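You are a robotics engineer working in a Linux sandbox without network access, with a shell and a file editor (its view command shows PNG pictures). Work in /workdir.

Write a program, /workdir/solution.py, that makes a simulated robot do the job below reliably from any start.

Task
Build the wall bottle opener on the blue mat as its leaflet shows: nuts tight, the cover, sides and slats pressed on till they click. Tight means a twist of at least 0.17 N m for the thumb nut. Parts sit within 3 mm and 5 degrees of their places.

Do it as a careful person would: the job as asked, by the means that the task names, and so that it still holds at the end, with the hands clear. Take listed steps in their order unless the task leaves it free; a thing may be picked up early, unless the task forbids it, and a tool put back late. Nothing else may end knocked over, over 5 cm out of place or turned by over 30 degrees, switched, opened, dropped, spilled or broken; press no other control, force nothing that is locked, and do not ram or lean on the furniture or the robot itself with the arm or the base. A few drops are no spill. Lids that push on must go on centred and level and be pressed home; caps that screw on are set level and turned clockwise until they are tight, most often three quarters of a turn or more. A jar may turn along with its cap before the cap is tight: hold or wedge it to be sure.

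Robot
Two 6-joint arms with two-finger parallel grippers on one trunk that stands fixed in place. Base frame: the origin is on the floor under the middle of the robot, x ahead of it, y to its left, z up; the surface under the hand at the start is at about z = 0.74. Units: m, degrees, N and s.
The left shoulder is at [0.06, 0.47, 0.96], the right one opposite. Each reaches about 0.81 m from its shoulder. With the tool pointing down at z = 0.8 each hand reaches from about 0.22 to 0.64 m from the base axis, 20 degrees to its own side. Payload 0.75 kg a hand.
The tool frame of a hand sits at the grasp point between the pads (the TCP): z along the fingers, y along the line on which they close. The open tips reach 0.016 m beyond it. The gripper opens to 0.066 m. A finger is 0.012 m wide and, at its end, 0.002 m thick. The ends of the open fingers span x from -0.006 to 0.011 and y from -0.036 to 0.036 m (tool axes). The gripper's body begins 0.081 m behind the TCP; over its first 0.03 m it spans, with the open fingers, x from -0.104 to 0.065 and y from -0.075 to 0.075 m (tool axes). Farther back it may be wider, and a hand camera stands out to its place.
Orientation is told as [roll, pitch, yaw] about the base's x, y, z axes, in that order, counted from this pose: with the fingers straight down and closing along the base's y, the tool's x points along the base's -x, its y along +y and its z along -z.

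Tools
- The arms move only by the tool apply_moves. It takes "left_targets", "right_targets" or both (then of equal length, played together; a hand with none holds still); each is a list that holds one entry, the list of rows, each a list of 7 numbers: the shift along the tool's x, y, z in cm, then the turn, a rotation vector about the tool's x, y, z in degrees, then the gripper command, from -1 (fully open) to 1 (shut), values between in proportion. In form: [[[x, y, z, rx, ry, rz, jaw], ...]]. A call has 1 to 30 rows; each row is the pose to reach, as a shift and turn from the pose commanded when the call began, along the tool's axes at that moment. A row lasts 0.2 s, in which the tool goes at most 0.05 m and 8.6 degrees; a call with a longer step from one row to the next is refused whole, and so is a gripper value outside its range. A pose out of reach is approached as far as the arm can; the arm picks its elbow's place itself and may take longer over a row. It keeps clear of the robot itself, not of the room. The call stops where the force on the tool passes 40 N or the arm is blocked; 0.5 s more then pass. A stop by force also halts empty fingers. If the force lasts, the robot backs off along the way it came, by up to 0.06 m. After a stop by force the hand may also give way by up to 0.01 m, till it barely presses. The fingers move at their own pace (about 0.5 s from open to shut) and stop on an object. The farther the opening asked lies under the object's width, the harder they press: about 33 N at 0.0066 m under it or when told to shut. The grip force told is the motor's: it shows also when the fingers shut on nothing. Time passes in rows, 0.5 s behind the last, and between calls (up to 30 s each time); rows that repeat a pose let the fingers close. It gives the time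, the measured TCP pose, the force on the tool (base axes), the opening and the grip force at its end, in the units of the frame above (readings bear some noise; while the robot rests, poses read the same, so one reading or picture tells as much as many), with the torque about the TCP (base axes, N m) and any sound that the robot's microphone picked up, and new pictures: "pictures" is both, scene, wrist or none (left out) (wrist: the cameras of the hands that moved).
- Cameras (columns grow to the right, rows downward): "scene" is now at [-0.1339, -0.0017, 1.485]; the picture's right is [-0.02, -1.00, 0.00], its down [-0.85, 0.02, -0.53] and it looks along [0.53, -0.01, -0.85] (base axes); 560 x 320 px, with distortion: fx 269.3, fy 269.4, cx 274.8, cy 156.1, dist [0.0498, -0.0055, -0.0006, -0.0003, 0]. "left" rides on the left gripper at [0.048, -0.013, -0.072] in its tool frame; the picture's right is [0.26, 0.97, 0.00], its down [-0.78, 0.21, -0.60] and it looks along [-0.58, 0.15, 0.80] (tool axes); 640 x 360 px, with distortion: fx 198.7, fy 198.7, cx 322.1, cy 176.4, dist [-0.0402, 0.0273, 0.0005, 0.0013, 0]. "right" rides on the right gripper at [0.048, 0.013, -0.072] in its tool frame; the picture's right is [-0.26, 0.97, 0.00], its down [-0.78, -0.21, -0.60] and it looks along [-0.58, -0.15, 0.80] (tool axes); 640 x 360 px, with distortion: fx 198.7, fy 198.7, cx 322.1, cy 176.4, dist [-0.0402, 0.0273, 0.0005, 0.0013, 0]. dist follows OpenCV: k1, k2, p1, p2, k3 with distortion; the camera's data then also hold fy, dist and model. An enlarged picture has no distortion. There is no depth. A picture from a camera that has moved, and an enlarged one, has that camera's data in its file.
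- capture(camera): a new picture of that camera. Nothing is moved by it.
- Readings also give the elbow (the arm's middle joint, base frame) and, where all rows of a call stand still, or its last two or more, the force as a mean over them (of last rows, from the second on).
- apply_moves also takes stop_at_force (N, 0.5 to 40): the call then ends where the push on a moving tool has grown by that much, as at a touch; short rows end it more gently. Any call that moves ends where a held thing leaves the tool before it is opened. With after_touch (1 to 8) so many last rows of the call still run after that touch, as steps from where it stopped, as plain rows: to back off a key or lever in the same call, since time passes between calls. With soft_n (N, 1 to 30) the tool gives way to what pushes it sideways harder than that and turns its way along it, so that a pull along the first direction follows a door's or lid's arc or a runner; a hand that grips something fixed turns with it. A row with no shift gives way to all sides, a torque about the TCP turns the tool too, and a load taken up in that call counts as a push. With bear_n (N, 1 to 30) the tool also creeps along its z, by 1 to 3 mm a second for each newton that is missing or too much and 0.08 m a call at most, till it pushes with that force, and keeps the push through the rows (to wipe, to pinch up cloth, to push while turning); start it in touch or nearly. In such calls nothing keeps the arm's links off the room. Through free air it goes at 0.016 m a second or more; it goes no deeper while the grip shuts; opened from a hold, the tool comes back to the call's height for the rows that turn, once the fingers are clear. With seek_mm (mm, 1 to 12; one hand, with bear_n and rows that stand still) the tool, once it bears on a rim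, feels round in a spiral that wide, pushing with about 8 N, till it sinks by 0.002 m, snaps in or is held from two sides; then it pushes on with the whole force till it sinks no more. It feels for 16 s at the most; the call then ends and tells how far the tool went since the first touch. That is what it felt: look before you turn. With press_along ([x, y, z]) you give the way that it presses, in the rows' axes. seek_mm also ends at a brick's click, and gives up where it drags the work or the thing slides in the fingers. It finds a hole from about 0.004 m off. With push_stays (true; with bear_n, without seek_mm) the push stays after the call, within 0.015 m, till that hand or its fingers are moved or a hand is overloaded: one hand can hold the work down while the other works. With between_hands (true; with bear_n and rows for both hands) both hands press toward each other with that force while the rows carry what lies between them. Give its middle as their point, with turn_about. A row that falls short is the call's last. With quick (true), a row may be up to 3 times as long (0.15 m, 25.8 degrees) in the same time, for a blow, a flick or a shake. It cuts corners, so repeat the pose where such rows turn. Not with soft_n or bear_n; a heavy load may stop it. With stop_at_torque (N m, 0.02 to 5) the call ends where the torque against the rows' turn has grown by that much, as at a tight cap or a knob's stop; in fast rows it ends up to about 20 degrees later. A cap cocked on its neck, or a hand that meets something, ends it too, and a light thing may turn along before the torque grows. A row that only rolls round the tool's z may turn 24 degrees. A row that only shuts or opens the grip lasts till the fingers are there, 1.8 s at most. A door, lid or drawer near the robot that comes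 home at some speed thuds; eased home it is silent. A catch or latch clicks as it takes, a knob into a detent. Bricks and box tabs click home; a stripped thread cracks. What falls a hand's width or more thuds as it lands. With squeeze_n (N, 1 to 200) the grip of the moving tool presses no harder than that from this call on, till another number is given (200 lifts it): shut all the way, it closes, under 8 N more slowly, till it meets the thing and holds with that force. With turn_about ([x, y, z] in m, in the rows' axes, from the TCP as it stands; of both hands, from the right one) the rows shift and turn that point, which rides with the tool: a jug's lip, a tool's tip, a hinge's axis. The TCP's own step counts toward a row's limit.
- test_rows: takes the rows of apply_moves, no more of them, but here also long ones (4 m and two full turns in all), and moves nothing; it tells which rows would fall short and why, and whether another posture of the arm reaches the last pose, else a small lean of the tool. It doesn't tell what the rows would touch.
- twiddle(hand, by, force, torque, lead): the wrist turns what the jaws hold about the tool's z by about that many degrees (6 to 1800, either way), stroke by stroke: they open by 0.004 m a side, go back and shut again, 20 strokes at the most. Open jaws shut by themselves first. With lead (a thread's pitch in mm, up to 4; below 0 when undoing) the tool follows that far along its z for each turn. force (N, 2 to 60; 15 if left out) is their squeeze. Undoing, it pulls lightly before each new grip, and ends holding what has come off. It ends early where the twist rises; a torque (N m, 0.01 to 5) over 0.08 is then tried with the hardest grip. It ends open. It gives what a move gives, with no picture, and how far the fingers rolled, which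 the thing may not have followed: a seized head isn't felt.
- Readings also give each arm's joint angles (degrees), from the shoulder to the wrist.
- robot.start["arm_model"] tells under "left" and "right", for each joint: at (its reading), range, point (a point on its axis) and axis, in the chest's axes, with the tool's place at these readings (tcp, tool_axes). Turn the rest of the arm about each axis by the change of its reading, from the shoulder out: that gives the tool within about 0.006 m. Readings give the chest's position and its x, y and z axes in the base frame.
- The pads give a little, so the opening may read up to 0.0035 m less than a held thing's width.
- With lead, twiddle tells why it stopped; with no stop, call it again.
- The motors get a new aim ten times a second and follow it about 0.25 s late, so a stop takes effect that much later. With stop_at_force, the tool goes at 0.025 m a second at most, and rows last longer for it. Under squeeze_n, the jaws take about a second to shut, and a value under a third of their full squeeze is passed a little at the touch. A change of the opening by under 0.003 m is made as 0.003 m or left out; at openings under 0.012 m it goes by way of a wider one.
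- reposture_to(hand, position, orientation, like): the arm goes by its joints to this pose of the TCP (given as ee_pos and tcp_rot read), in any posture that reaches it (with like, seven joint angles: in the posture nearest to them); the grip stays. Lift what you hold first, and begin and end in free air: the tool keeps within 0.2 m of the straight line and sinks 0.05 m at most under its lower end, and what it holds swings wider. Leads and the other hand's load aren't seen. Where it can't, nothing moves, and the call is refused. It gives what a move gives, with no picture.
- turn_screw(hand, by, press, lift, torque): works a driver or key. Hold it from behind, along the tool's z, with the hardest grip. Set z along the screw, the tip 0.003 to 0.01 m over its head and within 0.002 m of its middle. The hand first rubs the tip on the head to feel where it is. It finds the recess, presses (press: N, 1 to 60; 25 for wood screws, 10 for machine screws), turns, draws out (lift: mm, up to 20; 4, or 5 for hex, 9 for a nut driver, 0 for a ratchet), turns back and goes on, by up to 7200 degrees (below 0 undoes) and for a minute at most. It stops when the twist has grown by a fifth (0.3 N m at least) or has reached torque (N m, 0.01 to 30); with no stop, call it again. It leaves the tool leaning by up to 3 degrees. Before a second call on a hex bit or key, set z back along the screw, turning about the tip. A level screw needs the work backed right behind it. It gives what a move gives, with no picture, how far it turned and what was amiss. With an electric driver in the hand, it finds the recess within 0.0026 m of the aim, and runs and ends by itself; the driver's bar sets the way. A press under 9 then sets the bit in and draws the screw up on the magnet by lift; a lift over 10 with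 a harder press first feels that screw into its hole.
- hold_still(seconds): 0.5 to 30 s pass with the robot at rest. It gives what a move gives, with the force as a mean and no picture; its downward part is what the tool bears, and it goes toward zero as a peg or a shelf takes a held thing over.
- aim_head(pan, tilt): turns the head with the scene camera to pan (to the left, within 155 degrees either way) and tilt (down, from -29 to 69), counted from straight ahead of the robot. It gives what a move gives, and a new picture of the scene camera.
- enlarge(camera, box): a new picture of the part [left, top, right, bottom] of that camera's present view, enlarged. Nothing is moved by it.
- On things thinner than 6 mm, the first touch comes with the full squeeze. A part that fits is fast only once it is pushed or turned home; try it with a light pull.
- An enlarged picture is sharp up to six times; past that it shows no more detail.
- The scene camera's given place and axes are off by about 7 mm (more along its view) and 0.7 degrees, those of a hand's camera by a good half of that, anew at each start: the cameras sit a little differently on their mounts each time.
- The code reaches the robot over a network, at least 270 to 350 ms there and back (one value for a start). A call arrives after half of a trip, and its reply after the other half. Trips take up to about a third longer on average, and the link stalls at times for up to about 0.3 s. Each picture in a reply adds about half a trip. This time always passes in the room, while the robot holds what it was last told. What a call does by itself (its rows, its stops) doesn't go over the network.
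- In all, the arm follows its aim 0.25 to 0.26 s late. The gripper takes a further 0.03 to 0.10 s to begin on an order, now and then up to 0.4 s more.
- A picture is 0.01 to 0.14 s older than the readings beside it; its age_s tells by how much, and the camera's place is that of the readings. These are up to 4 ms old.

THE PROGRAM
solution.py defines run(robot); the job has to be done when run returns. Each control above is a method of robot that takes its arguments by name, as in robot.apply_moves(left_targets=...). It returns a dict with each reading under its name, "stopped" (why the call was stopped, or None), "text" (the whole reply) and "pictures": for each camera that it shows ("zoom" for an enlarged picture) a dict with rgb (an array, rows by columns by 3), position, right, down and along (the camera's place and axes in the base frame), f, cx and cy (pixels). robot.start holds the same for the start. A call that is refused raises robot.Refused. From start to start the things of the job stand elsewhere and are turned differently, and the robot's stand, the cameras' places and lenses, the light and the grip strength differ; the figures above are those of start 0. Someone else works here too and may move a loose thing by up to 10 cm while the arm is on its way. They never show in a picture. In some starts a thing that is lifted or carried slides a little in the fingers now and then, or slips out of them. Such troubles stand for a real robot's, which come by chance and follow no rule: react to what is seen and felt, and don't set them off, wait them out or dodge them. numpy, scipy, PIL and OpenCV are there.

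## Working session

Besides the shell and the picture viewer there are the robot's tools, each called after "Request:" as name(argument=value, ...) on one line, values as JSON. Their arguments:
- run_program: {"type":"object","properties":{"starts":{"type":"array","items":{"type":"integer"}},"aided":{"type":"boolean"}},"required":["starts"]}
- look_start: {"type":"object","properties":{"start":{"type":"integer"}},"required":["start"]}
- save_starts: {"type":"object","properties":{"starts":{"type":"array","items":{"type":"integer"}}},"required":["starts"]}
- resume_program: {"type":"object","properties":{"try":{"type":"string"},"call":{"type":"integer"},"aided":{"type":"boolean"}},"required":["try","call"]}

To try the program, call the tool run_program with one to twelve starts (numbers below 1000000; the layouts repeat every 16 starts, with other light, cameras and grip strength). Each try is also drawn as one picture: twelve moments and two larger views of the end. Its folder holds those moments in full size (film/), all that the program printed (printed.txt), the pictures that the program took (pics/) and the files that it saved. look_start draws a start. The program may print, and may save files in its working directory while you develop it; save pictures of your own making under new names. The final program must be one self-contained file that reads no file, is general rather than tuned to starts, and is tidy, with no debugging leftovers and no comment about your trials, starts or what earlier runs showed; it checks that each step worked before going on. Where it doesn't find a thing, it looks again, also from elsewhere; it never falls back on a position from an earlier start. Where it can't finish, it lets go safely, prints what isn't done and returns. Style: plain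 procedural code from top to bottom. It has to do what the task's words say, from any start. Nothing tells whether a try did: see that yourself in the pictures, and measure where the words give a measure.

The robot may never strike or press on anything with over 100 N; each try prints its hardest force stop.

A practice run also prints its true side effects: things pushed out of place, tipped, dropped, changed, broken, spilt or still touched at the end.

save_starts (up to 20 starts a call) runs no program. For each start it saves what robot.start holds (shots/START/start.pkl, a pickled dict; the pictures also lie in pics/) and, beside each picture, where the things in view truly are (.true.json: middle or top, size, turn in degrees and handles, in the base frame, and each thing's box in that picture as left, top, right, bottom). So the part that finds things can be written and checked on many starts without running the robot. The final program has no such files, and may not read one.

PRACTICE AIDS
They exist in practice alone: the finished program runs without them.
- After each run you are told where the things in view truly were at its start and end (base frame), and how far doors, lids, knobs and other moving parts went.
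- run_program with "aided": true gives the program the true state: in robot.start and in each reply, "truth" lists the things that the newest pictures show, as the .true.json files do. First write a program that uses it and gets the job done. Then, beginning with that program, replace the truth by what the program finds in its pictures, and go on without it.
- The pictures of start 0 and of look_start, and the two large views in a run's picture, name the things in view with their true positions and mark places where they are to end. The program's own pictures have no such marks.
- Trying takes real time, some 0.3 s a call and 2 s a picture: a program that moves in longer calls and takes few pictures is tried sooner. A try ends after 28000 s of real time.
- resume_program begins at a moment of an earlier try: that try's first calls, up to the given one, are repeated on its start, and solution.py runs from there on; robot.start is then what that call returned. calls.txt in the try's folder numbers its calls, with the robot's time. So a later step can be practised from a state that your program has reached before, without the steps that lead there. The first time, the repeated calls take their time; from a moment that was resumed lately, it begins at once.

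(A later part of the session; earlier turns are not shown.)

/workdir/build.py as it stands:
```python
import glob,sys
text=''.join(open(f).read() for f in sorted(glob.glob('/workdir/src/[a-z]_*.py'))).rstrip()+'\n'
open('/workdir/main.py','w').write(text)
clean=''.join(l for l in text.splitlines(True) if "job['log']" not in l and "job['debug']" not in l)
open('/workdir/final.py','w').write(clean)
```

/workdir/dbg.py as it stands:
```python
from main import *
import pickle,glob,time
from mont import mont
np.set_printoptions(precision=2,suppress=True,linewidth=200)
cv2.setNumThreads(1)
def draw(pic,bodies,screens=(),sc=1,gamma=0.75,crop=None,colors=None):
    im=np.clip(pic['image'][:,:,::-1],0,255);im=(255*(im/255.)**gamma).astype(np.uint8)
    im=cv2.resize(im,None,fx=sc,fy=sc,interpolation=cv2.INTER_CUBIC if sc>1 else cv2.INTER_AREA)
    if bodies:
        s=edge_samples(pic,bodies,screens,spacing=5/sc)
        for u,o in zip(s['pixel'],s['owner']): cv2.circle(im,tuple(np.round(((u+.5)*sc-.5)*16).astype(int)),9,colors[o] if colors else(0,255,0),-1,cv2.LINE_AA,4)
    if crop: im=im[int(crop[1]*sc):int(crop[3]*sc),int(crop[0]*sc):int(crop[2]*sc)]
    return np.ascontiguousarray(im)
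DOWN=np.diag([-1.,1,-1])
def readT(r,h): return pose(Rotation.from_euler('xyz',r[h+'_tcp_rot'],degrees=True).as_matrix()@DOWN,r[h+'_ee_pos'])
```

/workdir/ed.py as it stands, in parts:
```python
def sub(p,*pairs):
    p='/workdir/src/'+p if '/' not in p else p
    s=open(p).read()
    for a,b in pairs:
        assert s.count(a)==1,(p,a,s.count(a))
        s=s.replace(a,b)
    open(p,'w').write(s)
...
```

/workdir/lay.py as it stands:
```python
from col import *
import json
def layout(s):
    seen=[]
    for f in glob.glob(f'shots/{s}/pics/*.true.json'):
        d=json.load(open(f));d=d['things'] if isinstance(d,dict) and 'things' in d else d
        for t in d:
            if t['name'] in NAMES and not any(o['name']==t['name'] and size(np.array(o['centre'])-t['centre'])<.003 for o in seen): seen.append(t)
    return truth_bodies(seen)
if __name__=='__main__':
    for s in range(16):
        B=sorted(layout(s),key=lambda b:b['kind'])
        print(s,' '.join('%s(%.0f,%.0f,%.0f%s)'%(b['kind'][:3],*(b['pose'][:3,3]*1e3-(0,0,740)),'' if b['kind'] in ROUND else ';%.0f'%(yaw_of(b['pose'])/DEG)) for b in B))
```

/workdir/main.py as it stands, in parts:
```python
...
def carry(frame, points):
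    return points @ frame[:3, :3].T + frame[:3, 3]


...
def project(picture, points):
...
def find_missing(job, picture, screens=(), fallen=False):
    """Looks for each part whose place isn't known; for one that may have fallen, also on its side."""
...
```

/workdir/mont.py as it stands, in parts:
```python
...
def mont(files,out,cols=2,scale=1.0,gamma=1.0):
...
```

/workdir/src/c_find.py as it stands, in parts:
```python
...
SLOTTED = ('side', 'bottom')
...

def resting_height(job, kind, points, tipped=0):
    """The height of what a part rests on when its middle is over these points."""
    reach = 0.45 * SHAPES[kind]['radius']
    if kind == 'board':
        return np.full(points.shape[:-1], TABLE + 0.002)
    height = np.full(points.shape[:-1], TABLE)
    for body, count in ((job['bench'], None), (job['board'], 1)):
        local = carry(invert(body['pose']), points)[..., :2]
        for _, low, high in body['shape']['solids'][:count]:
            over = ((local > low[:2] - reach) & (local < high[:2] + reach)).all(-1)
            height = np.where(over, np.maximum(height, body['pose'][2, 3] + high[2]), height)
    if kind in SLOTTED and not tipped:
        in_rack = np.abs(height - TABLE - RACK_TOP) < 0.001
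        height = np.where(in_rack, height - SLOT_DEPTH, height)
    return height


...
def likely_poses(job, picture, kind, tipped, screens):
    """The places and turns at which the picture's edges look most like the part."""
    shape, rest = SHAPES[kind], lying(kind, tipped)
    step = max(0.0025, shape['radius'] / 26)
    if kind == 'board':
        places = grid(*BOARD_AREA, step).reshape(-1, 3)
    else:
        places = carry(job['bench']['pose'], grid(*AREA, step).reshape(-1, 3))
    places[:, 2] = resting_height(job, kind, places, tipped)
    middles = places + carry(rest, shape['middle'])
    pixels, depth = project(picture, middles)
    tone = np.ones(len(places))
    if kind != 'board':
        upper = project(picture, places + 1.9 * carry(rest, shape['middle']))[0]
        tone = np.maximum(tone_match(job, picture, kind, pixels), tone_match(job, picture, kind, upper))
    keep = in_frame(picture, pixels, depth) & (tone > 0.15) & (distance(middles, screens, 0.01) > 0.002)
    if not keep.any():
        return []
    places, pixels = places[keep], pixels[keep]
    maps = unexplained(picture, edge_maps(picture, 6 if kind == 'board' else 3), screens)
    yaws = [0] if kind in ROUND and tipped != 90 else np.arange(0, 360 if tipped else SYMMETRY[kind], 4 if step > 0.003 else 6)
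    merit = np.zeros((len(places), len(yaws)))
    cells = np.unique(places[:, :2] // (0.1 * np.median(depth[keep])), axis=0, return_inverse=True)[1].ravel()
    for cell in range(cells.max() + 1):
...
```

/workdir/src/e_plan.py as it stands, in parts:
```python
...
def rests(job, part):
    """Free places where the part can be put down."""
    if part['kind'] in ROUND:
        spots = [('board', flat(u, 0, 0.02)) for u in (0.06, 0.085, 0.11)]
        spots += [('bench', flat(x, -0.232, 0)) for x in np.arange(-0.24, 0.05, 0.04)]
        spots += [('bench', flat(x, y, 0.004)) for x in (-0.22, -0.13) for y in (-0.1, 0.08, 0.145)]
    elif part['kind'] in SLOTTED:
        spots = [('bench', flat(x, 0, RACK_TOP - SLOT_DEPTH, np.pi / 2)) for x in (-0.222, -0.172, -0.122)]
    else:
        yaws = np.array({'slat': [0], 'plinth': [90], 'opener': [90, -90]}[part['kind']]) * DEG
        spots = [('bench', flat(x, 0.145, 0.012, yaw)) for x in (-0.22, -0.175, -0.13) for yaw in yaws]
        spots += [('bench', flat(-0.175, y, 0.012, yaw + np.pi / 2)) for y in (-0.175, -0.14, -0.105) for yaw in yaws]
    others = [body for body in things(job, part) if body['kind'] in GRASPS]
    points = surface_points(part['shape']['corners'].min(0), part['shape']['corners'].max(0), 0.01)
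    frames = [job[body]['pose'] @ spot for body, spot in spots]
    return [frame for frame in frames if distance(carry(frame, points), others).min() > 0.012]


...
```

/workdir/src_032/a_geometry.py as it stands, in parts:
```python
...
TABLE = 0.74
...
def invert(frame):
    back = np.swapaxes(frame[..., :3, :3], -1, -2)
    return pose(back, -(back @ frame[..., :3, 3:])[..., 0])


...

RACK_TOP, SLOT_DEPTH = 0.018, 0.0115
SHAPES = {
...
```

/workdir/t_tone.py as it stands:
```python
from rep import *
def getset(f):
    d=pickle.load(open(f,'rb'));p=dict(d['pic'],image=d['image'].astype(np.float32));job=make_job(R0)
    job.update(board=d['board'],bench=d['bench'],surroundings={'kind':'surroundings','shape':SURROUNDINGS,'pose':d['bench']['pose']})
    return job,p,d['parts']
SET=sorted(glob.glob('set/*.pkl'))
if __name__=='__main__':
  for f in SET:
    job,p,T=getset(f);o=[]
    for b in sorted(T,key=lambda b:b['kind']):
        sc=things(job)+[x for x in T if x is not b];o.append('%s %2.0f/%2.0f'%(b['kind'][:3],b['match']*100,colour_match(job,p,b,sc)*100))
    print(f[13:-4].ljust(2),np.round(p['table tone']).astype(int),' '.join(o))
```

```bash
cd /workdir && cat t_find.py exp.py ed.py rep2.py; ls set | head -40
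```

```text
from t_tone import *
def err(f,T):
    k=f['kind'];d=min((difference(t['pose'],f['pose']) for t in T if t['kind']==k),key=lambda d:size(d[:3]));per=SYMMETRY[k]
    return size(d[:3])*1e3,0 if k in ROUND else (d[5]/DEG+per/2)%per-per/2
for f in SET[int(sys.argv[1])::2]:
    job,p,T=getset(f);t=time.time();find_missing(job,p);t=time.time()-t
    bad=['%s %.0f/%.0f m%.2f'%(b['kind'],*err(b,T),b['merit']) for b in job['parts'] if err(b,T)[0]>3 or abs(err(b,T)[1])>3]
    low=min(job['parts'],key=lambda b:b['merit']);o='%s low %s %.2f %s %s %.0fs |'%(f[13:-4],low['kind'],low['merit'],missing(job),bad,t)
    if len(sys.argv)>2:
        job['parts']=T
        for k in TONES:
            b=search(job,p,k,things(job),0,.3)
            if b and b['merit']>.42:o+=' %s %.2f(%.2f)'%(k,b['merit'],b['match'])
    print(o,flush=True)
"""development harness: logs, truth comparison, overlays, checkpoints"""
import sys,os; sys.path.insert(0,'/workdir')
import main
from main import *
from dbg import draw
from col import NAMES
import pickle,time,json,functools
cv2.setNumThreads(1)
np.set_printoptions(precision=1,suppress=True,linewidth=200)
ST={'truth':None,'n':0,'calls':0,'depth':0,'keep':0}
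U=np.r_[[1e3]*3,[57.3]*3]
def tbodies(tr): return [{'kind':NAMES[t['name']],'c':np.array(t['centre']),'yaw':t['yaw'],'tilt':t['tilt']} for t in tr if t['name'] in NAMES]
def log(*a):
    with np.printoptions(precision=2):print(' '*ST['depth']+'#%d'%ST['calls'],*a,file=ST['f'],flush=True)
class Wrap:
    def __init__(s,r): s.r=r;s.start=r.start;s.Refused=r.Refused;s.log=open('replies.txt','w');ST['f']=open('log.txt','w')
    def __getattr__(s,n):
        f=getattr(s.r,n)
        def g(**k):
            r=f(**k);ST['calls']+=1
            if 'clock' in r:ST['last']=r
            if r.get('truth'):ST['truth']=r['truth']
            if r.get('heard') or r.get('stopped') or any('reach' in x for x in r):log('!!',r.get('heard'),r.get('stopped'),[x for x in r if 'reach' in x])
            s.log.write('#%d %s %s\n%s\n'%(ST['calls'],n,{a:b for a,b in k.items() if 'targets' not in a},r['text'].split('truth')[0][:1500]));s.log.flush()
            return r
        return g
def rel(job,body):
    T=tbodies(ST['truth'] or []);b=[t for t in T if t['kind']=='board'];c=[t for t in T if t['kind']==body['kind']]
    if not b or not c:return ''
    Bt=flat(*b[0]['c'][:2],TABLE+.002,b[0]['yaw']*DEG);Be=job['board']['pose']
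    e=carry(invert(Be),middle_of(body));t=min(c,key=lambda t:size(carry(invert(Bt),t['c'])-e));tt=carry(invert(Bt),t['c'])
    return 'true %s err %s tilt %.0f/%.0f'%(np.round(tt*1e3),(e-tt)*1e3,np.degrees(np.arccos(min(1,body['pose'][2,2]))),t['tilt'])
_look=main.look
def look(job,arm,target=None,close=True):
    r=_look(job,arm,target,close);pics,bodies,fitted,members,match,cam,n,good=job.pop('debug');ST['n']+=1
    F=[b for b in fitted if 'image' in b];S=[b for b in fitted if b.get('kind') in('fingers','surroundings')];B=[b for b in fitted if 'shape' in b and b['kind'] not in('fingers','surroundings')]
    cv2.imwrite('L%03d.jpg'%ST['n'],np.hstack([cv2.resize(draw(p,B,S),(640,360)) for p in F]))
    b=arm['held'] or target
    if ST['keep']:pickle.dump(dict(pics=[dict({k:p[k] for k in('pose','focal','centre','lens')},image=cv2.imencode('.png',p['image'].round().astype(np.uint8))[1]) for p in F],bodies=[{k:x.get(k) for k in('kind','pose','state')} for x in B],fingers=(S[0]['pose'],arm['gap']+.002*(arm['held'] is not None)),truth=ST['truth'],target=[i for i,x in enumerate(B) if b and x['kind']==b['kind'] and size(x['pose'][:3,3]-b['pose'][:3,3])<.002][:1]),open('L%03d.pkl'%ST['n'],'wb'))
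    o='' if b is None else '%s %.2f/%d %s'%(b['kind'],b['match'],b['seen'],rel(job,b))
    if arm['held'] is not None and 'place' in b:
        d=difference(np.eye(4),held_offset(job,arm))*U
        if size(d[:3])<60:o+=' at %s'%np.round(d,1)
    log('L%d'%ST['n'],'ok' if r is not None else 'BAD','x%d m%.2f brd %.2f/%d cam %.1f/%.1f'%(n,match,job['board']['match'],job['board']['seen'],*[size(x) for x in((cam['twists']@cam['moved'])*U).reshape(2,3)]),o)
    return r
main.look=look
def traced(name):
    f=getattr(main,name)
    def g(*a,**k):
        log(name,*[x for x in a if isinstance(x,str)]);ST['depth']+=1;r=f(*a,**k);ST['depth']-=1
        if r is False:log(name,'FALSE')
        return r
    setattr(main,name,g)
for n in'take_hold put_down slide_board catch_thread lower_onto hook_into push_down screw_tight survey press_on free_hand centre_board'.split():
    if hasattr(main,n):traced(n)
_bear=main.bear
def bear(arm,goal,force,*a,**k):
    r=_bear(arm,goal,force,*a,**k);job=ST['job'];p=arm['held']
    d=difference(np.eye(4),held_offset(job,arm)) if p is not None and 'place' in p else difference(goal,grip_pose(arm))
    log('  bear',force,np.round(d*U,1),r[arm['hand']+'_wrist_force']);return r
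main.bear=bear
_follow=main.follow
def follow(arm,path,free=True,**k):
    q=arm['joints'];pl=arm['play'].copy();r=_follow(arm,path,free,**k)
    if free and not r['stopped']:
        with open('moves.pkl','ab') as f:pickle.dump(dict(n=ST['calls'],hand=arm['hand'],q0=q,path=np.array(path),q=arm['joints'],aim=joints_at(arm['hand'],arm['aim']),play=pl,held=arm['held'] and arm['held']['kind'],F=r[arm['hand']+'_wrist_force']),f)
    return r
main.follow=follow
def save(job,name):
    j={k:v for k,v in job.items() if k not in('robot','debug','log')};j['arms']=[dict(a,robot=None) for a in job['arms']];pickle.dump(j,open(name,'wb'))
def load(robot,name):
    j=pickle.load(open(name,'rb'));j['robot']=robot;j['log']=log;ST['job']=j
    for a in j['arms']:a['robot']=robot
    for b in things(j)+j['parts']:
        if b['kind'] in SHAPES:b['shape']=SHAPES[b['kind']]
    j['surroundings']['shape']=SURROUNDINGS
    return j
def new_job(robot):
    ST['job']=dict(make_job(robot),log=log);return ST['job']
def steps(job,which,base=0):
    for i in which:
        save(job,'s%d_%d.pkl'%(i,base+ST['calls']));t=time.time();ok=main.do_step(job,*steps_for(job)[i]);ok and i in(7,10) and main.centre_board(job);print(i,STEPS[i][0],ok,'%.0fs'%(time.time()-t),end='; ',flush=True)
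        if not ok:return False
    save(job,'s11_%d.pkl'%(base+ST['calls']));return True
def whole(robot,keep=0):
    job=new_job(Wrap(robot));ST['keep']=keep
    if not get_ready(job):print('NO BENCH');return
    log('MISSING',missing(job))
    steps(job,range(11))
    for a in job['arms']:go_home(job,a)
    import resource;print('cpu %.0f rss %d'%(time.process_time(),resource.getrusage(0).ru_maxrss>>10))
def sub(p,*pairs):
    p='/workdir/src/'+p if '/' not in p else p
    s=open(p).read()
    for a,b in pairs:
        assert s.count(a)==1,(p,a,s.count(a))
        s=s.replace(a,b)
    open(p,'w').write(s)
def fn(p,name,new):
    import re
    p='/workdir/src/'+p;s=open(p).read()
    m=re.search(r'(?ms)^def %s\(.*?(?=^\S|\Z)'%name,s[:]) if 0 else None
    a=s.index('def %s('%name);m=re.search(r'\n\n\n(?=\S)|\n*\Z',s[a:]);b=a+m.start()
    s=s[:a]+new.strip('\n')+s[b:] if new else s[:a]+s[a+m.end():]
    open(p,'w').write(s)
from rep import *
import types
U=np.r_[[1e3]*3,[57.3]*3]
def replay(run,upto=6,show=None):
    F=files(run);start=pickle.load(open('shots/0/start.pkl','rb'))
    B=truth(run);job=make_job(R0);p=scenes(run)[0];assert find_bench(job,p);job['board'].update(stirred=False);find_missing(job,p);job['log']=print
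    H=[f for f in F[3:]];i=next(k for k,f in enumerate(H) if cam(f) in HANDS);H=H[i:]
    class Rb:
        def capture(s,camera):f=H.pop(0);assert cam(f)==camera;return {'pictures':{camera:raw(f)}}
        def enlarge(s,camera,box):f=H.pop(0);assert cam(f)=='zoom';return {'pictures':{'zoom':raw(f)}}
    main.set_opening=lambda arm,o:arm.update(gap=o);out=[];ims=[]
    for n in range(upto):
        arm=job['arms'][HANDS.index(cam(H[0]))];arm['robot']=Rb()
        if cam(H[1])=='zoom':
            if not np.array_equal(arm['fingers'],np.eye(4)):break
            arm['joints']=joints_at(arm['hand'],picture_of(raw(H[0]))['pose']@invert(arm['mount']));measure_fingers(arm)
        arm['gap']=.014;r=look(job,arm);d=job['debug'];c=d[5]
        out.append('%s%s%d %.2f %.2f %.0f/%.1f'%('' if r is not None else '!',arm['hand'][0],d[6],d[4],job['board']['match'],*[size(x) for x in((c['twists']@c['moved'])*U).reshape(2,3)]))
        if show:ims.append(draw(d[0][0],things(job,job['surroundings']),[fingers_of(arm)]))
        if r is not None:find_missing(job,r,[fingers_of(arm)])
    if show:from mont import mont;mont(ims,'v/a.png',2)
    return job,out,B
if __name__=='__main__':
  for run in [r for r in RUNS if (len(sys.argv)<2 or r.split('start')[1] in sys.argv[1:]) and '19' not in r]:
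    t=time.time();job,out,B=replay(run,show=len(sys.argv)==2)
    print(run[14:],' | '.join(out),missing(job),' '.join('%s %.0f/%.0f'%e for e in errs(job,B) if e[1]>2.5 or abs(e[2])>3),'%.0fs'%(time.time()-t),flush=True)
027_start0.pkl
027_start1.pkl
027_start2.pkl
027_start3.pkl
027_start5.pkl
027_start6.pkl
029_start17.pkl
029_start18.pkl
029_start19.pkl
029_start20.pkl
029_start21.pkl
029_start23.pkl
029_start25.pkl
029_start26.pkl
029_start27.pkl
032_start28.pkl
032_start30.pkl
032_start33.pkl
032_start34.pkl
032_start36.pkl
032_start37.pkl
032_start39.pkl
032_start40.pkl
032_start41.pkl
032_start42.pkl
032_start45.pkl
032_start47.pkl
```

```bash
cd /workdir && export PYTHONPATH=.:$PYTHONPATH OMP_NUM_THREADS=1 && python3 build.py && cat t_tone.py | head -30; (timeout 560 python3 t_find.py 0 f > /tmp/f0.txt 2>&1 & timeout 560 python3 t_find.py 1 f > /tmp/f1.txt 2>&1; wait); cat /tmp/f0.txt /tmp/f1.txt
```

```text
from rep import *
def getset(f):
    d=pickle.load(open(f,'rb'));p=dict(d['pic'],image=d['image'].astype(np.float32));job=make_job(R0)
    job.update(board=d['board'],bench=d['bench'],surroundings={'kind':'surroundings','shape':SURROUNDINGS,'pose':d['bench']['pose']})
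    return job,p,d['parts']
SET=sorted(glob.glob('set/*.pkl'))
if __name__=='__main__':
  for f in SET:
    job,p,T=getset(f);o=[]
    for b in sorted(T,key=lambda b:b['kind']):
        sc=things(job)+[x for x in T if x is not b];o.append('%s %2.0f/%2.0f'%(b['kind'][:3],b['match']*100,colour_match(job,p,b,sc)*100))
    print(f[13:-4].ljust(2),np.round(p['table tone']).astype(int),' '.join(o))
0 low slug 0.64 [] [] 9s |
2 low slug 0.71 [] [] 7s | side 0.43(0.45) slug 0.48(0.56)
5 low slug 0.68 [] ['slug 4/0 m0.68'] 8s | slug 0.49(0.54)
17 low slug 0.72 [] [] 8s | slug 0.52(0.60)
19 low slug 0.67 [] [] 9s | plinth 0.48(0.53) bottom 0.43(0.79) slug 0.42(0.48)
21 low slug 0.65 [] [] 8s | slug 0.43(0.50)
25 low slug 0.72 [] [] 8s | side 0.49(0.50)
27 low slug 0.63 [] [] 8s | slug 0.43(0.47)
30 low slug 0.72 [] [] 8s | side 0.52(0.54) slug 0.44(0.47)
34 low side 0.62 [] ['side 11/-1 m0.62', 'nut 6/0 m0.73', 'nut 5/0 m0.62'] 7s | side 0.63(0.66) slug 0.45(0.56)
37 low slug 0.63 [] [] 8s | slug 0.49(0.53)
40 low slug 0.67 [] ['nut 5/0 m0.76', 'slug 465/0 m0.67'] 8s | plinth 0.50(0.52) side 0.43(0.47) slug 0.67(0.75) cover 0.46(0.50)
42 low slug 0.66 [] [] 9s | plinth 0.50(0.52) side 0.49(0.51) nut 0.44(0.52) slug 0.42(0.52)
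47 low slug 0.72 [] [] 9s | nut 0.44(0.57)
1 low slug 0.67 [] [] 8s | side 0.44(0.46) slug 0.48(0.52)
3 low slug 0.65 [] [] 8s | plinth 0.47(0.50)
6 low slug 0.62 ['bottom'] ['slug 4/0 m0.62'] 8s | nut 0.45(0.54)
18 low slug 0.71 [] ['nut 6/0 m0.84'] 8s | side 0.43(0.44)
20 low slug 0.61 [] [] 8s | side 0.42(0.44)
23 low slug 0.71 [] [] 8s | side 0.52(0.53) slug 0.42(0.46)
26 low slug 0.65 [] [] 9s |
28 low slug 0.61 [] [] 9s | slug 0.51(0.57) cover 0.48(0.50)
33 low slug 0.69 [] [] 7s | slug 0.53(0.58)
36 low slug 0.63 [] [] 8s | side 0.43(0.45) slug 0.53(0.57) cover 0.46(0.49)
39 low slug 0.69 [] [] 7s | side 0.52(0.54) slug 0.42(0.52)
41 low slug 0.66 [] [] 7s | opener 0.52(0.54) side 0.43(0.44)
45 low slug 0.63 [] [] 8s | side 0.50(0.52)
```

```bash
cd /workdir && export PYTHONPATH=.:$PYTHONPATH OMP_NUM_THREADS=1 && cat mkset.py dbg.py mont.py rep.py | head -80; cat > t_v1.py <<'E'
from t_tone import *
from dbg import draw
from mont import mont
ims=[]
for n in sys.argv[1:]:
    f=[x for x in SET if x.endswith('start%s.pkl'%n)][0]
    job,p,T=getset(f);find_missing(job,p)
    px=project(p,carry(job['bench']['pose'],np.array([(-.26,-.22,0),(.0,.22,0),(-.26,.22,0),(.0,-.22,0.03)])))[0];a=np.maximum(px.min(0),0).astype(int);b=px.max(0).astype(int)
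    for B in (job['parts'],):
        ims.append(cv2.resize(draw(p,B,[])[a[1]:b[1],a[0]:b[0]],(900,600)))
    ims.append(cv2.resize(draw(p,[T[0]],[])[a[1]:b[1],a[0]:b[0]],(900,600)))
mont(ims,'v/a.png',2)
E
python3 t_v1.py 6 34 40
```

```text
"""cache: scene picture + bench + truly placed parts for each run"""
from rep import *
os.makedirs('set',exist_ok=True)
for run in RUNS[int(sys.argv[1])::2]:
    f='set/%s.pkl'%run[5:]
    if os.path.exists(f):continue
    B=truth(run);tb=[x for x in B if x['kind']=='board'][0]
    p=scenes(run)[0];job=make_job(R0)
    if not find_bench(job,p):print(run,'no');continue
    T=[dict(b,pose=job['board']['pose']@invert(tb['pose'])@b['pose'],state='loose') for b in B if b is not tb]
    for b in T:
        sc=[job['bench'],job['board']]+[o for o in T if o is not b]
        rough_fit(p,[b],sc,mover([b],spread(.002,0,0,1*DEG)));fine_fit([p],[b],sc,[mover([b],spread(.003,.001,0,2*DEG))])
    pickle.dump(dict(pic={k:p[k] for k in('pose','focal','centre','lens')},image=p['image'].astype(np.float16),board=job['board'],bench=job['bench'],parts=T),open(f,'wb'))
from main import *
import pickle,glob,time
from mont import mont
np.set_printoptions(precision=2,suppress=True,linewidth=200)
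cv2.setNumThreads(1)
def draw(pic,bodies,screens=(),sc=1,gamma=0.75,crop=None,colors=None):
    im=np.clip(pic['image'][:,:,::-1],0,255);im=(255*(im/255.)**gamma).astype(np.uint8)
    im=cv2.resize(im,None,fx=sc,fy=sc,interpolation=cv2.INTER_CUBIC if sc>1 else cv2.INTER_AREA)
    if bodies:
        s=edge_samples(pic,bodies,screens,spacing=5/sc)
        for u,o in zip(s['pixel'],s['owner']): cv2.circle(im,tuple(np.round(((u+.5)*sc-.5)*16).astype(int)),9,colors[o] if colors else(0,255,0),-1,cv2.LINE_AA,4)
    if crop: im=im[int(crop[1]*sc):int(crop[3]*sc),int(crop[0]*sc):int(crop[2]*sc)]
    return np.ascontiguousarray(im)
DOWN=np.diag([-1.,1,-1])
def readT(r,h): return pose(Rotation.from_euler('xyz',r[h+'_tcp_rot'],degrees=True).as_matrix()@DOWN,r[h+'_ee_pos'])
import sys,cv2,numpy as np
def mont(files,out,cols=2,scale=1.0,gamma=1.0):
    ims=[]
    for f in files:
        im=cv2.imread(f) if isinstance(f,str) else f
        if scale!=1: im=cv2.resize(im,None,fx=scale,fy=scale,interpolation=cv2.INTER_CUBIC if scale>1 else cv2.INTER_AREA)
        if gamma!=1: im=(255*(im/255.)**gamma).astype(np.uint8)
        if isinstance(f,str): cv2.putText(im,f.split('/')[-1][:-4],(4,14),0,0.45,(0,255,0),1)
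        ims.append(im)
    h=max(i.shape[0] for i in ims);w=max(i.shape[1] for i in ims)
    rows=(len(ims)+cols-1)//cols
    M=np.zeros((rows*h,cols*w,3),np.uint8)
    for k,i in enumerate(ims):
        M[k//cols*h:k//cols*h+i.shape[0],k%cols*w:k%cols*w+i.shape[1]]=i
    cv2.imwrite(out,M)
if __name__=='__main__':
    mont(sys.argv[5:],sys.argv[1],int(sys.argv[2]),float(sys.argv[3]),float(sys.argv[4]))
"""offline replay of the first pictures of a run"""
from lay import *
import main,os,sys,time
def raw(f):
    d=json.load(open(f[:-4]+'.json'));d['rgb']=cv2.imread(f)[...,::-1];return d
def files(run):return sorted(glob.glob(run+'/pics/*.png'),key=lambda f:int(os.path.basename(f).split('_')[0]))
def cam(f):return f.rsplit('_',1)[1][:-4]
def scenes(run):
    F=files(run)[3:];out=[];cur=[]
    for f in F:
        if cam(f)=='zoom':cur.append(f)
        else:
            if cur:out.append(cur);cur=[]
            if cam(f)!='scene':break
    return [joined([picture_of(raw(f)) for f in c]) for c in out[:3]]
class R0:start=pickle.load(open('shots/0/start.pkl','rb'))
def truth(run):
    s=int(run.split('start')[1])%16;B=layout(s)
    if s==2:B.append({'kind':'nut','shape':SHAPES['nut'],'pose':flat(.501,.043,TABLE)})
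    return B
def errs(job,B):
    tb=[x for x in B if x['kind']=='board'][0];out=[]
    for f in job['parts']:
        k=f['kind'];r=invert(job['board']['pose'])@f['pose'];d=min((difference(invert(tb['pose'])@t['pose'],r) for t in B if t['kind']==k),key=lambda d:size(d[:3]));per=SYMMETRY[k]
        out.append((k,size(d[:3])*1e3,0 if k in ROUND else (d[5]/DEG+per/2)%per-per/2))
    return out
RUNS=sorted(glob.glob('runs/02[79]_start*')+glob.glob('runs/032_start*'))
if __name__=='__main__':
  for run in [r for r in RUNS if len(sys.argv)<2 or r.split('start')[1] in sys.argv[1:]]:
    B=truth(run);tb=[x for x in B if x['kind']=='board'][0]
    for p in scenes(run):
        t=time.time();job=make_job(R0);g=p['pose'];ok=find_bench(job,p)
        if 'board' not in job:print(run,'NO BOARD');continue
        find_missing(job,p);E=errs(job,B)
```

View /workdir/v/a.png

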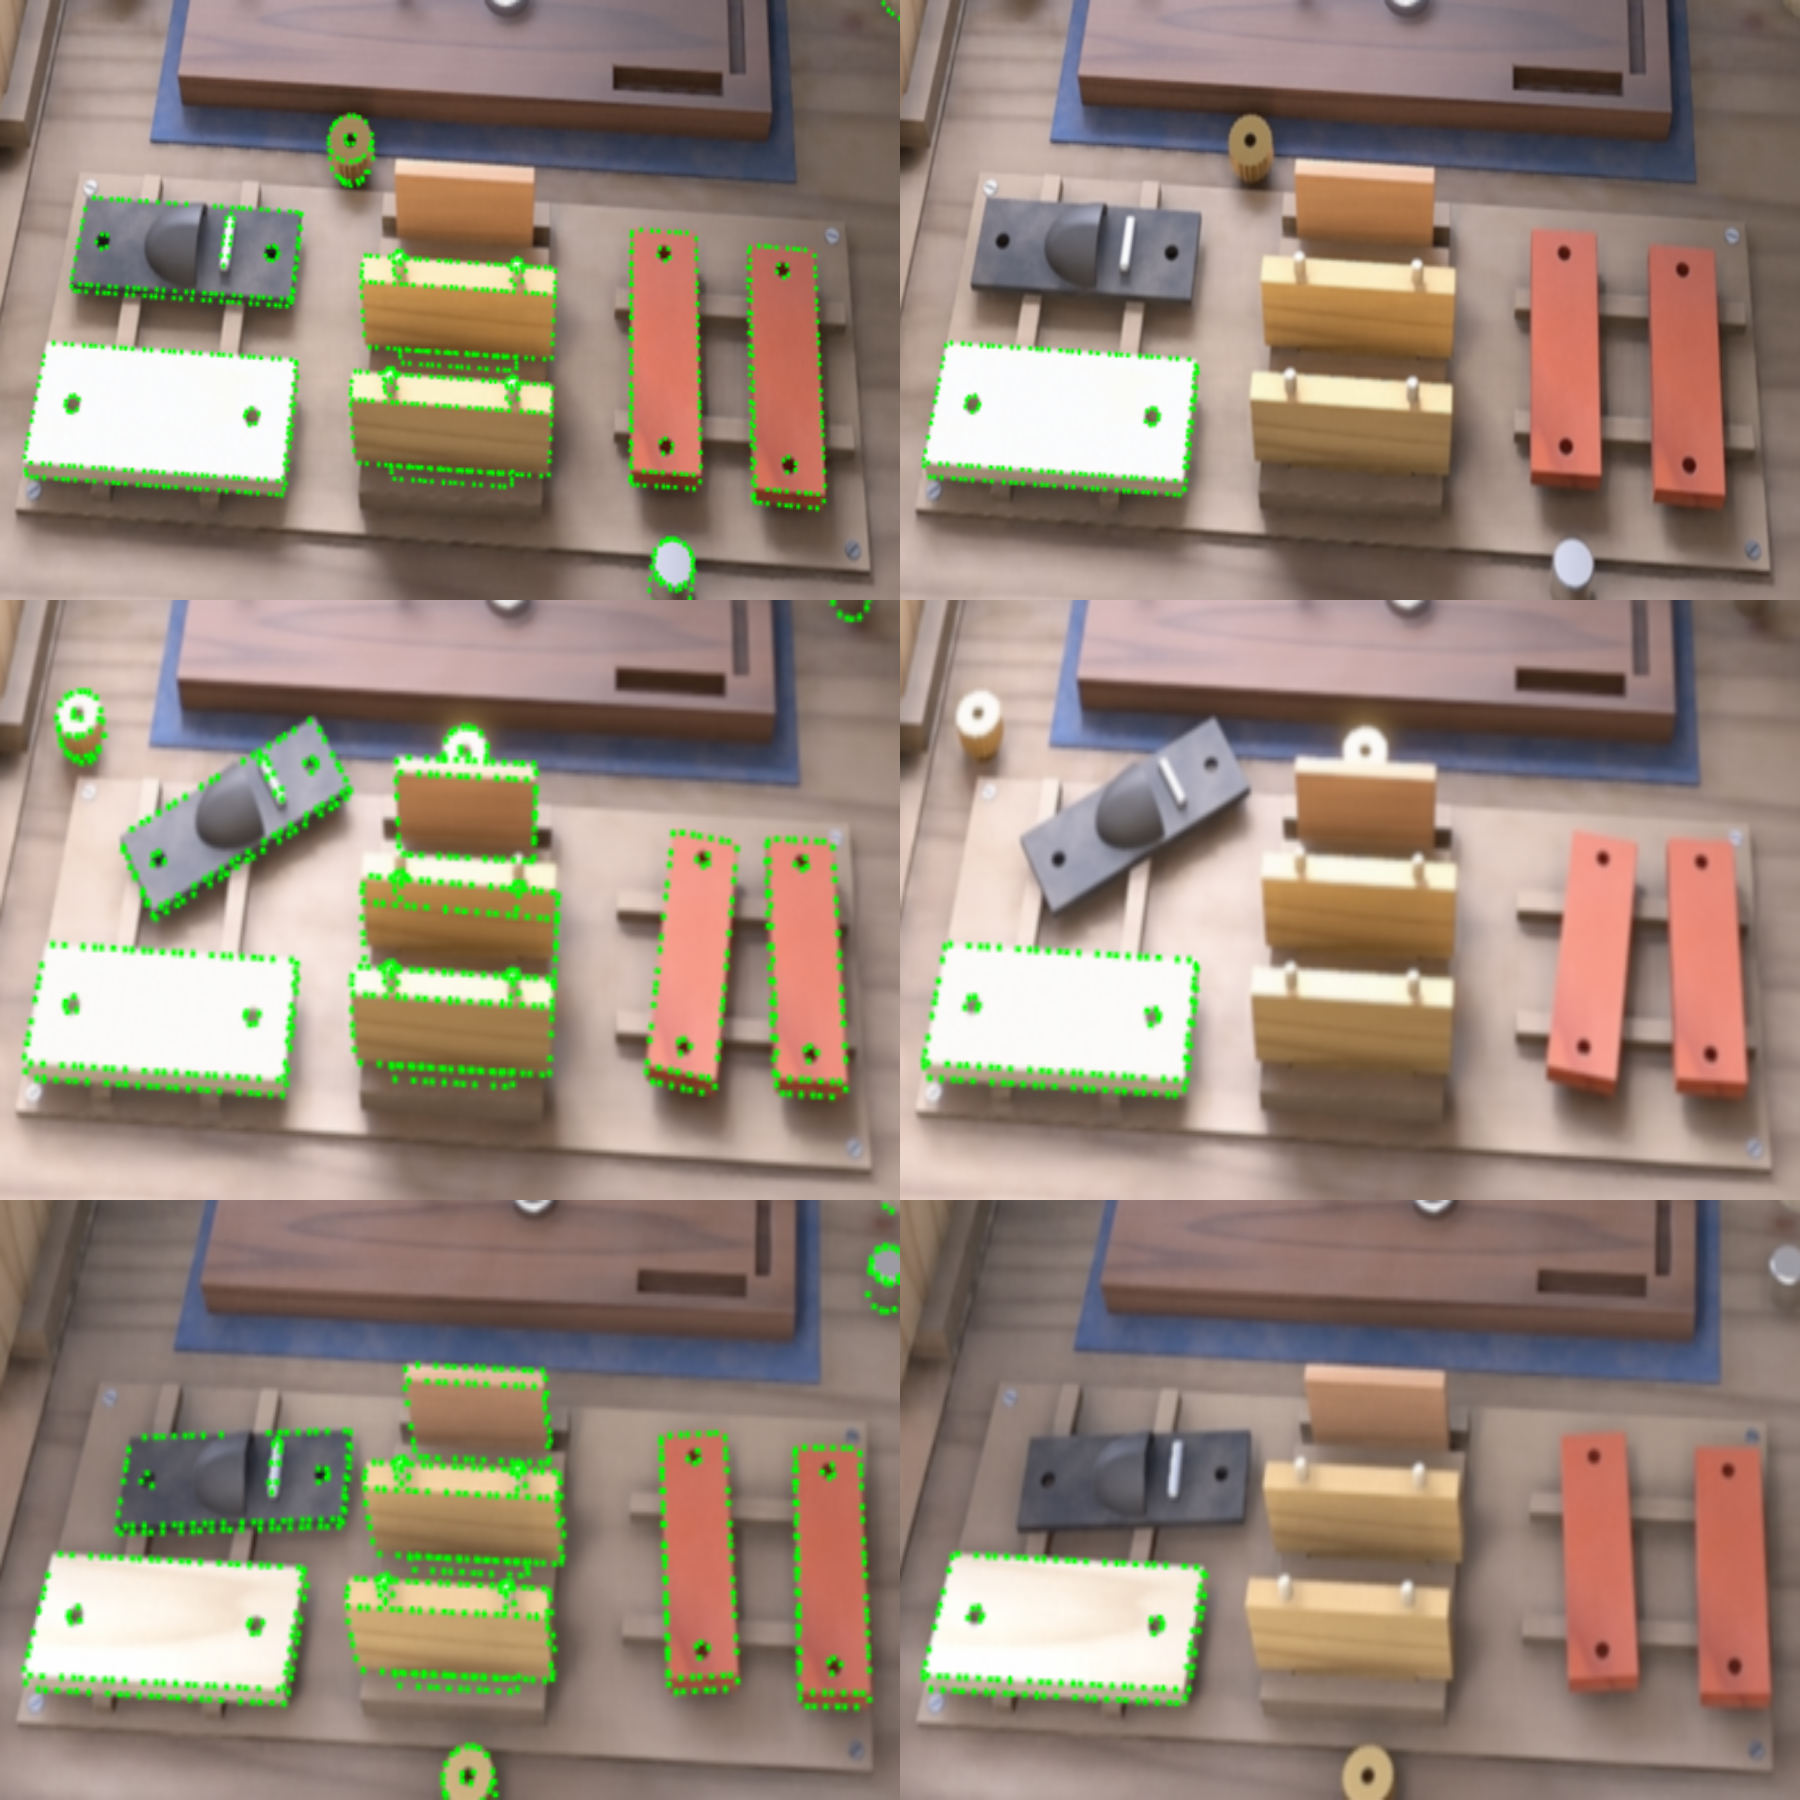

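```bash
cd /workdir && export PYTHONPATH=.:$PYTHONPATH OMP_NUM_THREADS=1 && cat > /tmp/e.py <<'E'
from ed import *
sub('a_geometry.py',("RACK_TOP, SLOT_DEPTH = 0.018, 0.0115","RACK_TOP, SLOT_DEPTH, SLOTS = 0.018, 0.0115, (-0.222, -0.172, -0.122)"))
sub('e_plan.py',("for x in (-0.222, -0.172, -0.122)]","for x in SLOTS]"))
sub('c_find.py',("def resting_height(job, kind, points, tipped=0):","def resting_height(job, kind, points):"),
("""    if kind in SLOTTED and not tipped:
        in_rack = np.abs(height - TABLE - RACK_TOP) < 0.001
        height = np.where(in_rack, height - SLOT_DEPTH, height)
""",""),
("""    places[:, 2] = resting_height(job, kind, places, tipped)
""","""    places[:, 2] = resting_height(job, kind, places)
    if kind in SLOTTED and not tipped:
        slots = [(x, y, RACK_TOP - SLOT_DEPTH) for x in SLOTS for y in np.arange(-0.012, 0.0121, 0.002)]
        on_rack = np.abs(places[:, 2] - TABLE - RACK_TOP) < 0.001
        places = np.vstack([places[~on_rack], carry(job['bench']['pose'], np.array(slots))])
"""),
("(tone > 0.15)","(tone > 0.08)"))
E
python3 /tmp/e.py && python3 build.py && python3 t_tone.py | cut -c1-170; python3 - <<'E'
from t_tone import *
for f in SET:
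    job,p,T=getset(f)
    print(f[13:-4],[np.round(carry(invert(job['bench']['pose']),b['pose'][:3,3])*1e3).astype(int).tolist() for b in T if b['kind'] in SLOTTED])
E
```

```text
0  [97 72 61] bot 92/70 cov 81/92 nut 89/86 nut 90/87 ope 90/76 pli 90/95 sid 77/90 sid 79/87 sla 88/95 sla 81/92 slu 67/84
1  [95 69 57] bot 90/86 cov 87/98 nut 89/84 nut 91/81 ope 80/73 pli 89/87 sid 81/93 sid 80/91 sla 97/93 sla 96/93 slu 70/89
2  [109  84  80] bot 93/96 cov 88/84 nut 90/79 nut 98/68 ope 80/74 pli 92/93 sid 91/93 sid 90/86 sla 94/70 sla 88/85 slu 83/53
3  [83 63 56] bot 97/66 cov 86/95 nut 91/63 nut 91/71 ope 86/79 pli 94/70 sid 87/69 sid 86/60 sla 95/77 sla 82/90 slu 71/83
5  [126  95  80] bot 91/96 cov 86/97 nut 87/91 nut 87/95 ope 76/65 pli 88/73 sid 84/55 sid 81/79 sla 94/96 sla 94/96 slu 74/92
6  [110  90  81] bot 97/33 cov 83/86 nut 94/63 nut 69/83 ope 80/68 pli 91/87 sid 89/91 sid 87/75 sla 91/77 sla 84/77 slu 69/66
17 [108  86  85] bot 91/96 cov 88/97 nut 84/70 nut 89/64 ope 83/83 pli 90/92 sid 85/92 sid 84/92 sla 94/97 sla 94/97 slu 75/90
18 [111  87  84] bot 92/94 cov 86/98 nut 91/75 nut 98/67 ope 85/84 pli 92/93 sid 89/92 sid 89/91 sla 94/95 sla 83/94 slu 76/67
19 [103  82  81] bot 95/95 cov 84/98 nut 90/75 nut 93/66 ope 84/83 pli 93/91 sid 91/91 sid 90/89 sla 95/94 sla 86/94 slu 71/80
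20 [99 70 55] bot 94/81 cov 85/95 nut 85/89 nut 83/87 ope 91/79 pli 95/92 sid 89/93 sid 89/91 sla 82/87 sla 78/90 slu 63/80
21 [115  91  85] bot 93/78 cov 88/93 nut 89/82 nut 91/78 ope 79/78 pli 91/94 sid 85/94 sid 86/83 sla 95/88 sla 94/90 slu 70/62
23 [116  90  87] bot 92/95 cov 88/98 nut 90/69 nut 92/72 ope 86/79 pli 92/93 sid 88/91 sid 87/90 sla 94/92 sla 91/94 slu 73/87
25 [93 67 56] bot 91/80 cov 85/98 nut 91/86 nut 88/95 ope 90/75 pli 91/93 sid 86/89 sid 86/91 sla 89/91 sla 84/91 slu 79/93
26 [86 65 59] bot 94/85 cov 82/97 nut 85/87 nut 88/90 ope 91/78 pli 94/89 sid 80/86 sid 83/89 sla 92/84 sla 85/83 slu 71/86
27 [110  79  67] bot 90/73 cov 84/97 nut 94/90 nut 91/88 ope 89/66 pli 90/86 sid 77/94 sid 79/91 sla 91/93 sla 93/89 slu 72/90
28 [124 102 104] bot 96/75 cov 85/94 nut 90/61 nut 87/78 ope 77/61 pli 86/95 sid 88/72 sid 88/68 sla 87/89 sla 91/91 slu 82/46
30 [112  87  75] bot 95/71 cov 85/97 nut 88/89 nut 84/77 ope 91/73 pli 94/97 sid 88/90 sid 89/89 sla 91/84 sla 88/87 slu 76/86
33 [106  79  64] bot 92/92 cov 87/97 nut 87/79 nut 91/83 ope 88/60 pli 92/80 sid 85/86 sid 83/89 sla 97/92 sla 96/92 slu 73/88
34 [151 124 115] bot 89/83 cov 87/87 nut 86/50 nut 98/36 ope 79/67 pli 88/71 sid 88/49 sid 83/47 sla 94/63 sla 87/89 slu 84/48
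36 [101  79  76] bot 97/94 cov 88/98 nut 88/74 nut 90/77 ope 89/83 pli 95/90 sid 91/89 sid 91/86 sla 86/94 sla 86/93 slu 66/83
37 [112  89  87] bot 93/95 cov 80/95 nut 92/70 nut 94/76 ope 83/69 pli 97/93 sid 85/92 sid 84/90 sla 96/93 sla 94/94 slu 67/54
39 [123  91  81] bot 89/75 cov 86/96 nut 88/87 nut 89/96 ope 90/75 pli 91/96 sid 83/91 sid 84/91 sla 94/94 sla 91/96 slu 74/92
40 [115  91  85] bot 91/89 cov 85/97 nut 87/88 nut 90/75 ope 89/82 pli 90/98 sid 84/92 sid 83/94 sla 95/94 sla 94/94 slu 74/95
41 [112  81  66] bot 88/70 cov 82/94 nut 92/95 nut 84/98 ope 89/80 pli 88/98 sid 78/93 sid 79/92 sla 88/93 sla 84/92 slu 74/86
42 [98 71 58] bot 94/79 cov 83/98 nut 88/82 nut 92/82 ope 90/83 pli 94/94 sid 82/86 sid 83/89 sla 93/91 sla 87/92 slu 70/89
45 [91 63 49] bot 94/81 cov 85/96 nut 92/67 nut 87/76 ope 91/69 pli 92/80 sid 89/82 sid 88/84 sla 92/82 sla 85/83 slu 66/85
47 [102  80  66] bot 96/73 cov 84/96 nut 84/75 nut 84/84 ope 86/83 pli 97/97 sid 88/90 sid 83/72 sla 81/87 sla 78/92 slu 80/86
0 [[-122, -1, 7], [-222, -1, 7], [-172, -1, 7]]
1 [[-122, 0, 7], [-222, 0, 7], [-172, 0, 7]]
2 [[-123, 0, 7], [-224, 0, 7], [-173, 0, 7]]
3 [[-122, 0, 7], [-222, 0, 7], [-172, 0, 7]]
5 [[-121, 0, 7], [-221, 0, 7], [-171, 0, 7]]
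6 [[-123, 0, 7], [-223, 0, 7], [-173, 0, 7]]
17 [[-123, 0, 7], [-223, 1, 7], [-173, 1, 7]]
18 [[-123, 0, 7], [-223, 0, 7], [-173, 0, 7]]
19 [[-123, 0, 7], [-223, 0, 7], [-173, 0, 7]]
20 [[-123, 0, 7], [-224, 0, 7], [-173, 0, 7]]
21 [[-122, 0, 7], [-223, 0, 7], [-173, 0, 7]]
23 [[-123, 0, 7], [-223, 0, 7], [-173, 0, 7]]
25 [[-122, 0, 7], [-222, 0, 7], [-172, 0, 7]]
26 [[-123, 0, 7], [-223, 0, 7], [-173, 0, 7]]
27 [[-122, 0, 7], [-222, 0, 7], [-172, 0, 7]]
28 [[-122, -2, 7], [-223, -3, 7], [-173, -3, 7]]
30 [[-122, 0, 7], [-222, 0, 7], [-172, 0, 7]]
33 [[-122, 0, 7], [-222, 0, 7], [-172, 0, 7]]
34 [[-123, 0, 7], [-223, -1, 7], [-173, 0, 7]]
36 [[-124, 0, 7], [-224, 0, 7], [-174, 0, 7]]
37 [[-123, 0, 7], [-223, 0, 7], [-173, 0, 7]]
39 [[-122, 0, 7], [-222, 0, 7], [-172, 0, 7]]
40 [[-122, 0, 7], [-222, -1, 7], [-172, -1, 7]]
41 [[-122, 0, 7], [-223, -1, 7], [-173, 0, 7]]
42 [[-123, 0, 7], [-223, 0, 7], [-173, 0, 7]]
45 [[-122, 0, 7], [-223, 0, 7], [-173, 0, 7]]
47 [[-121, 0, 7], [-221, 0, 7], [-171, 0, 7]]
```

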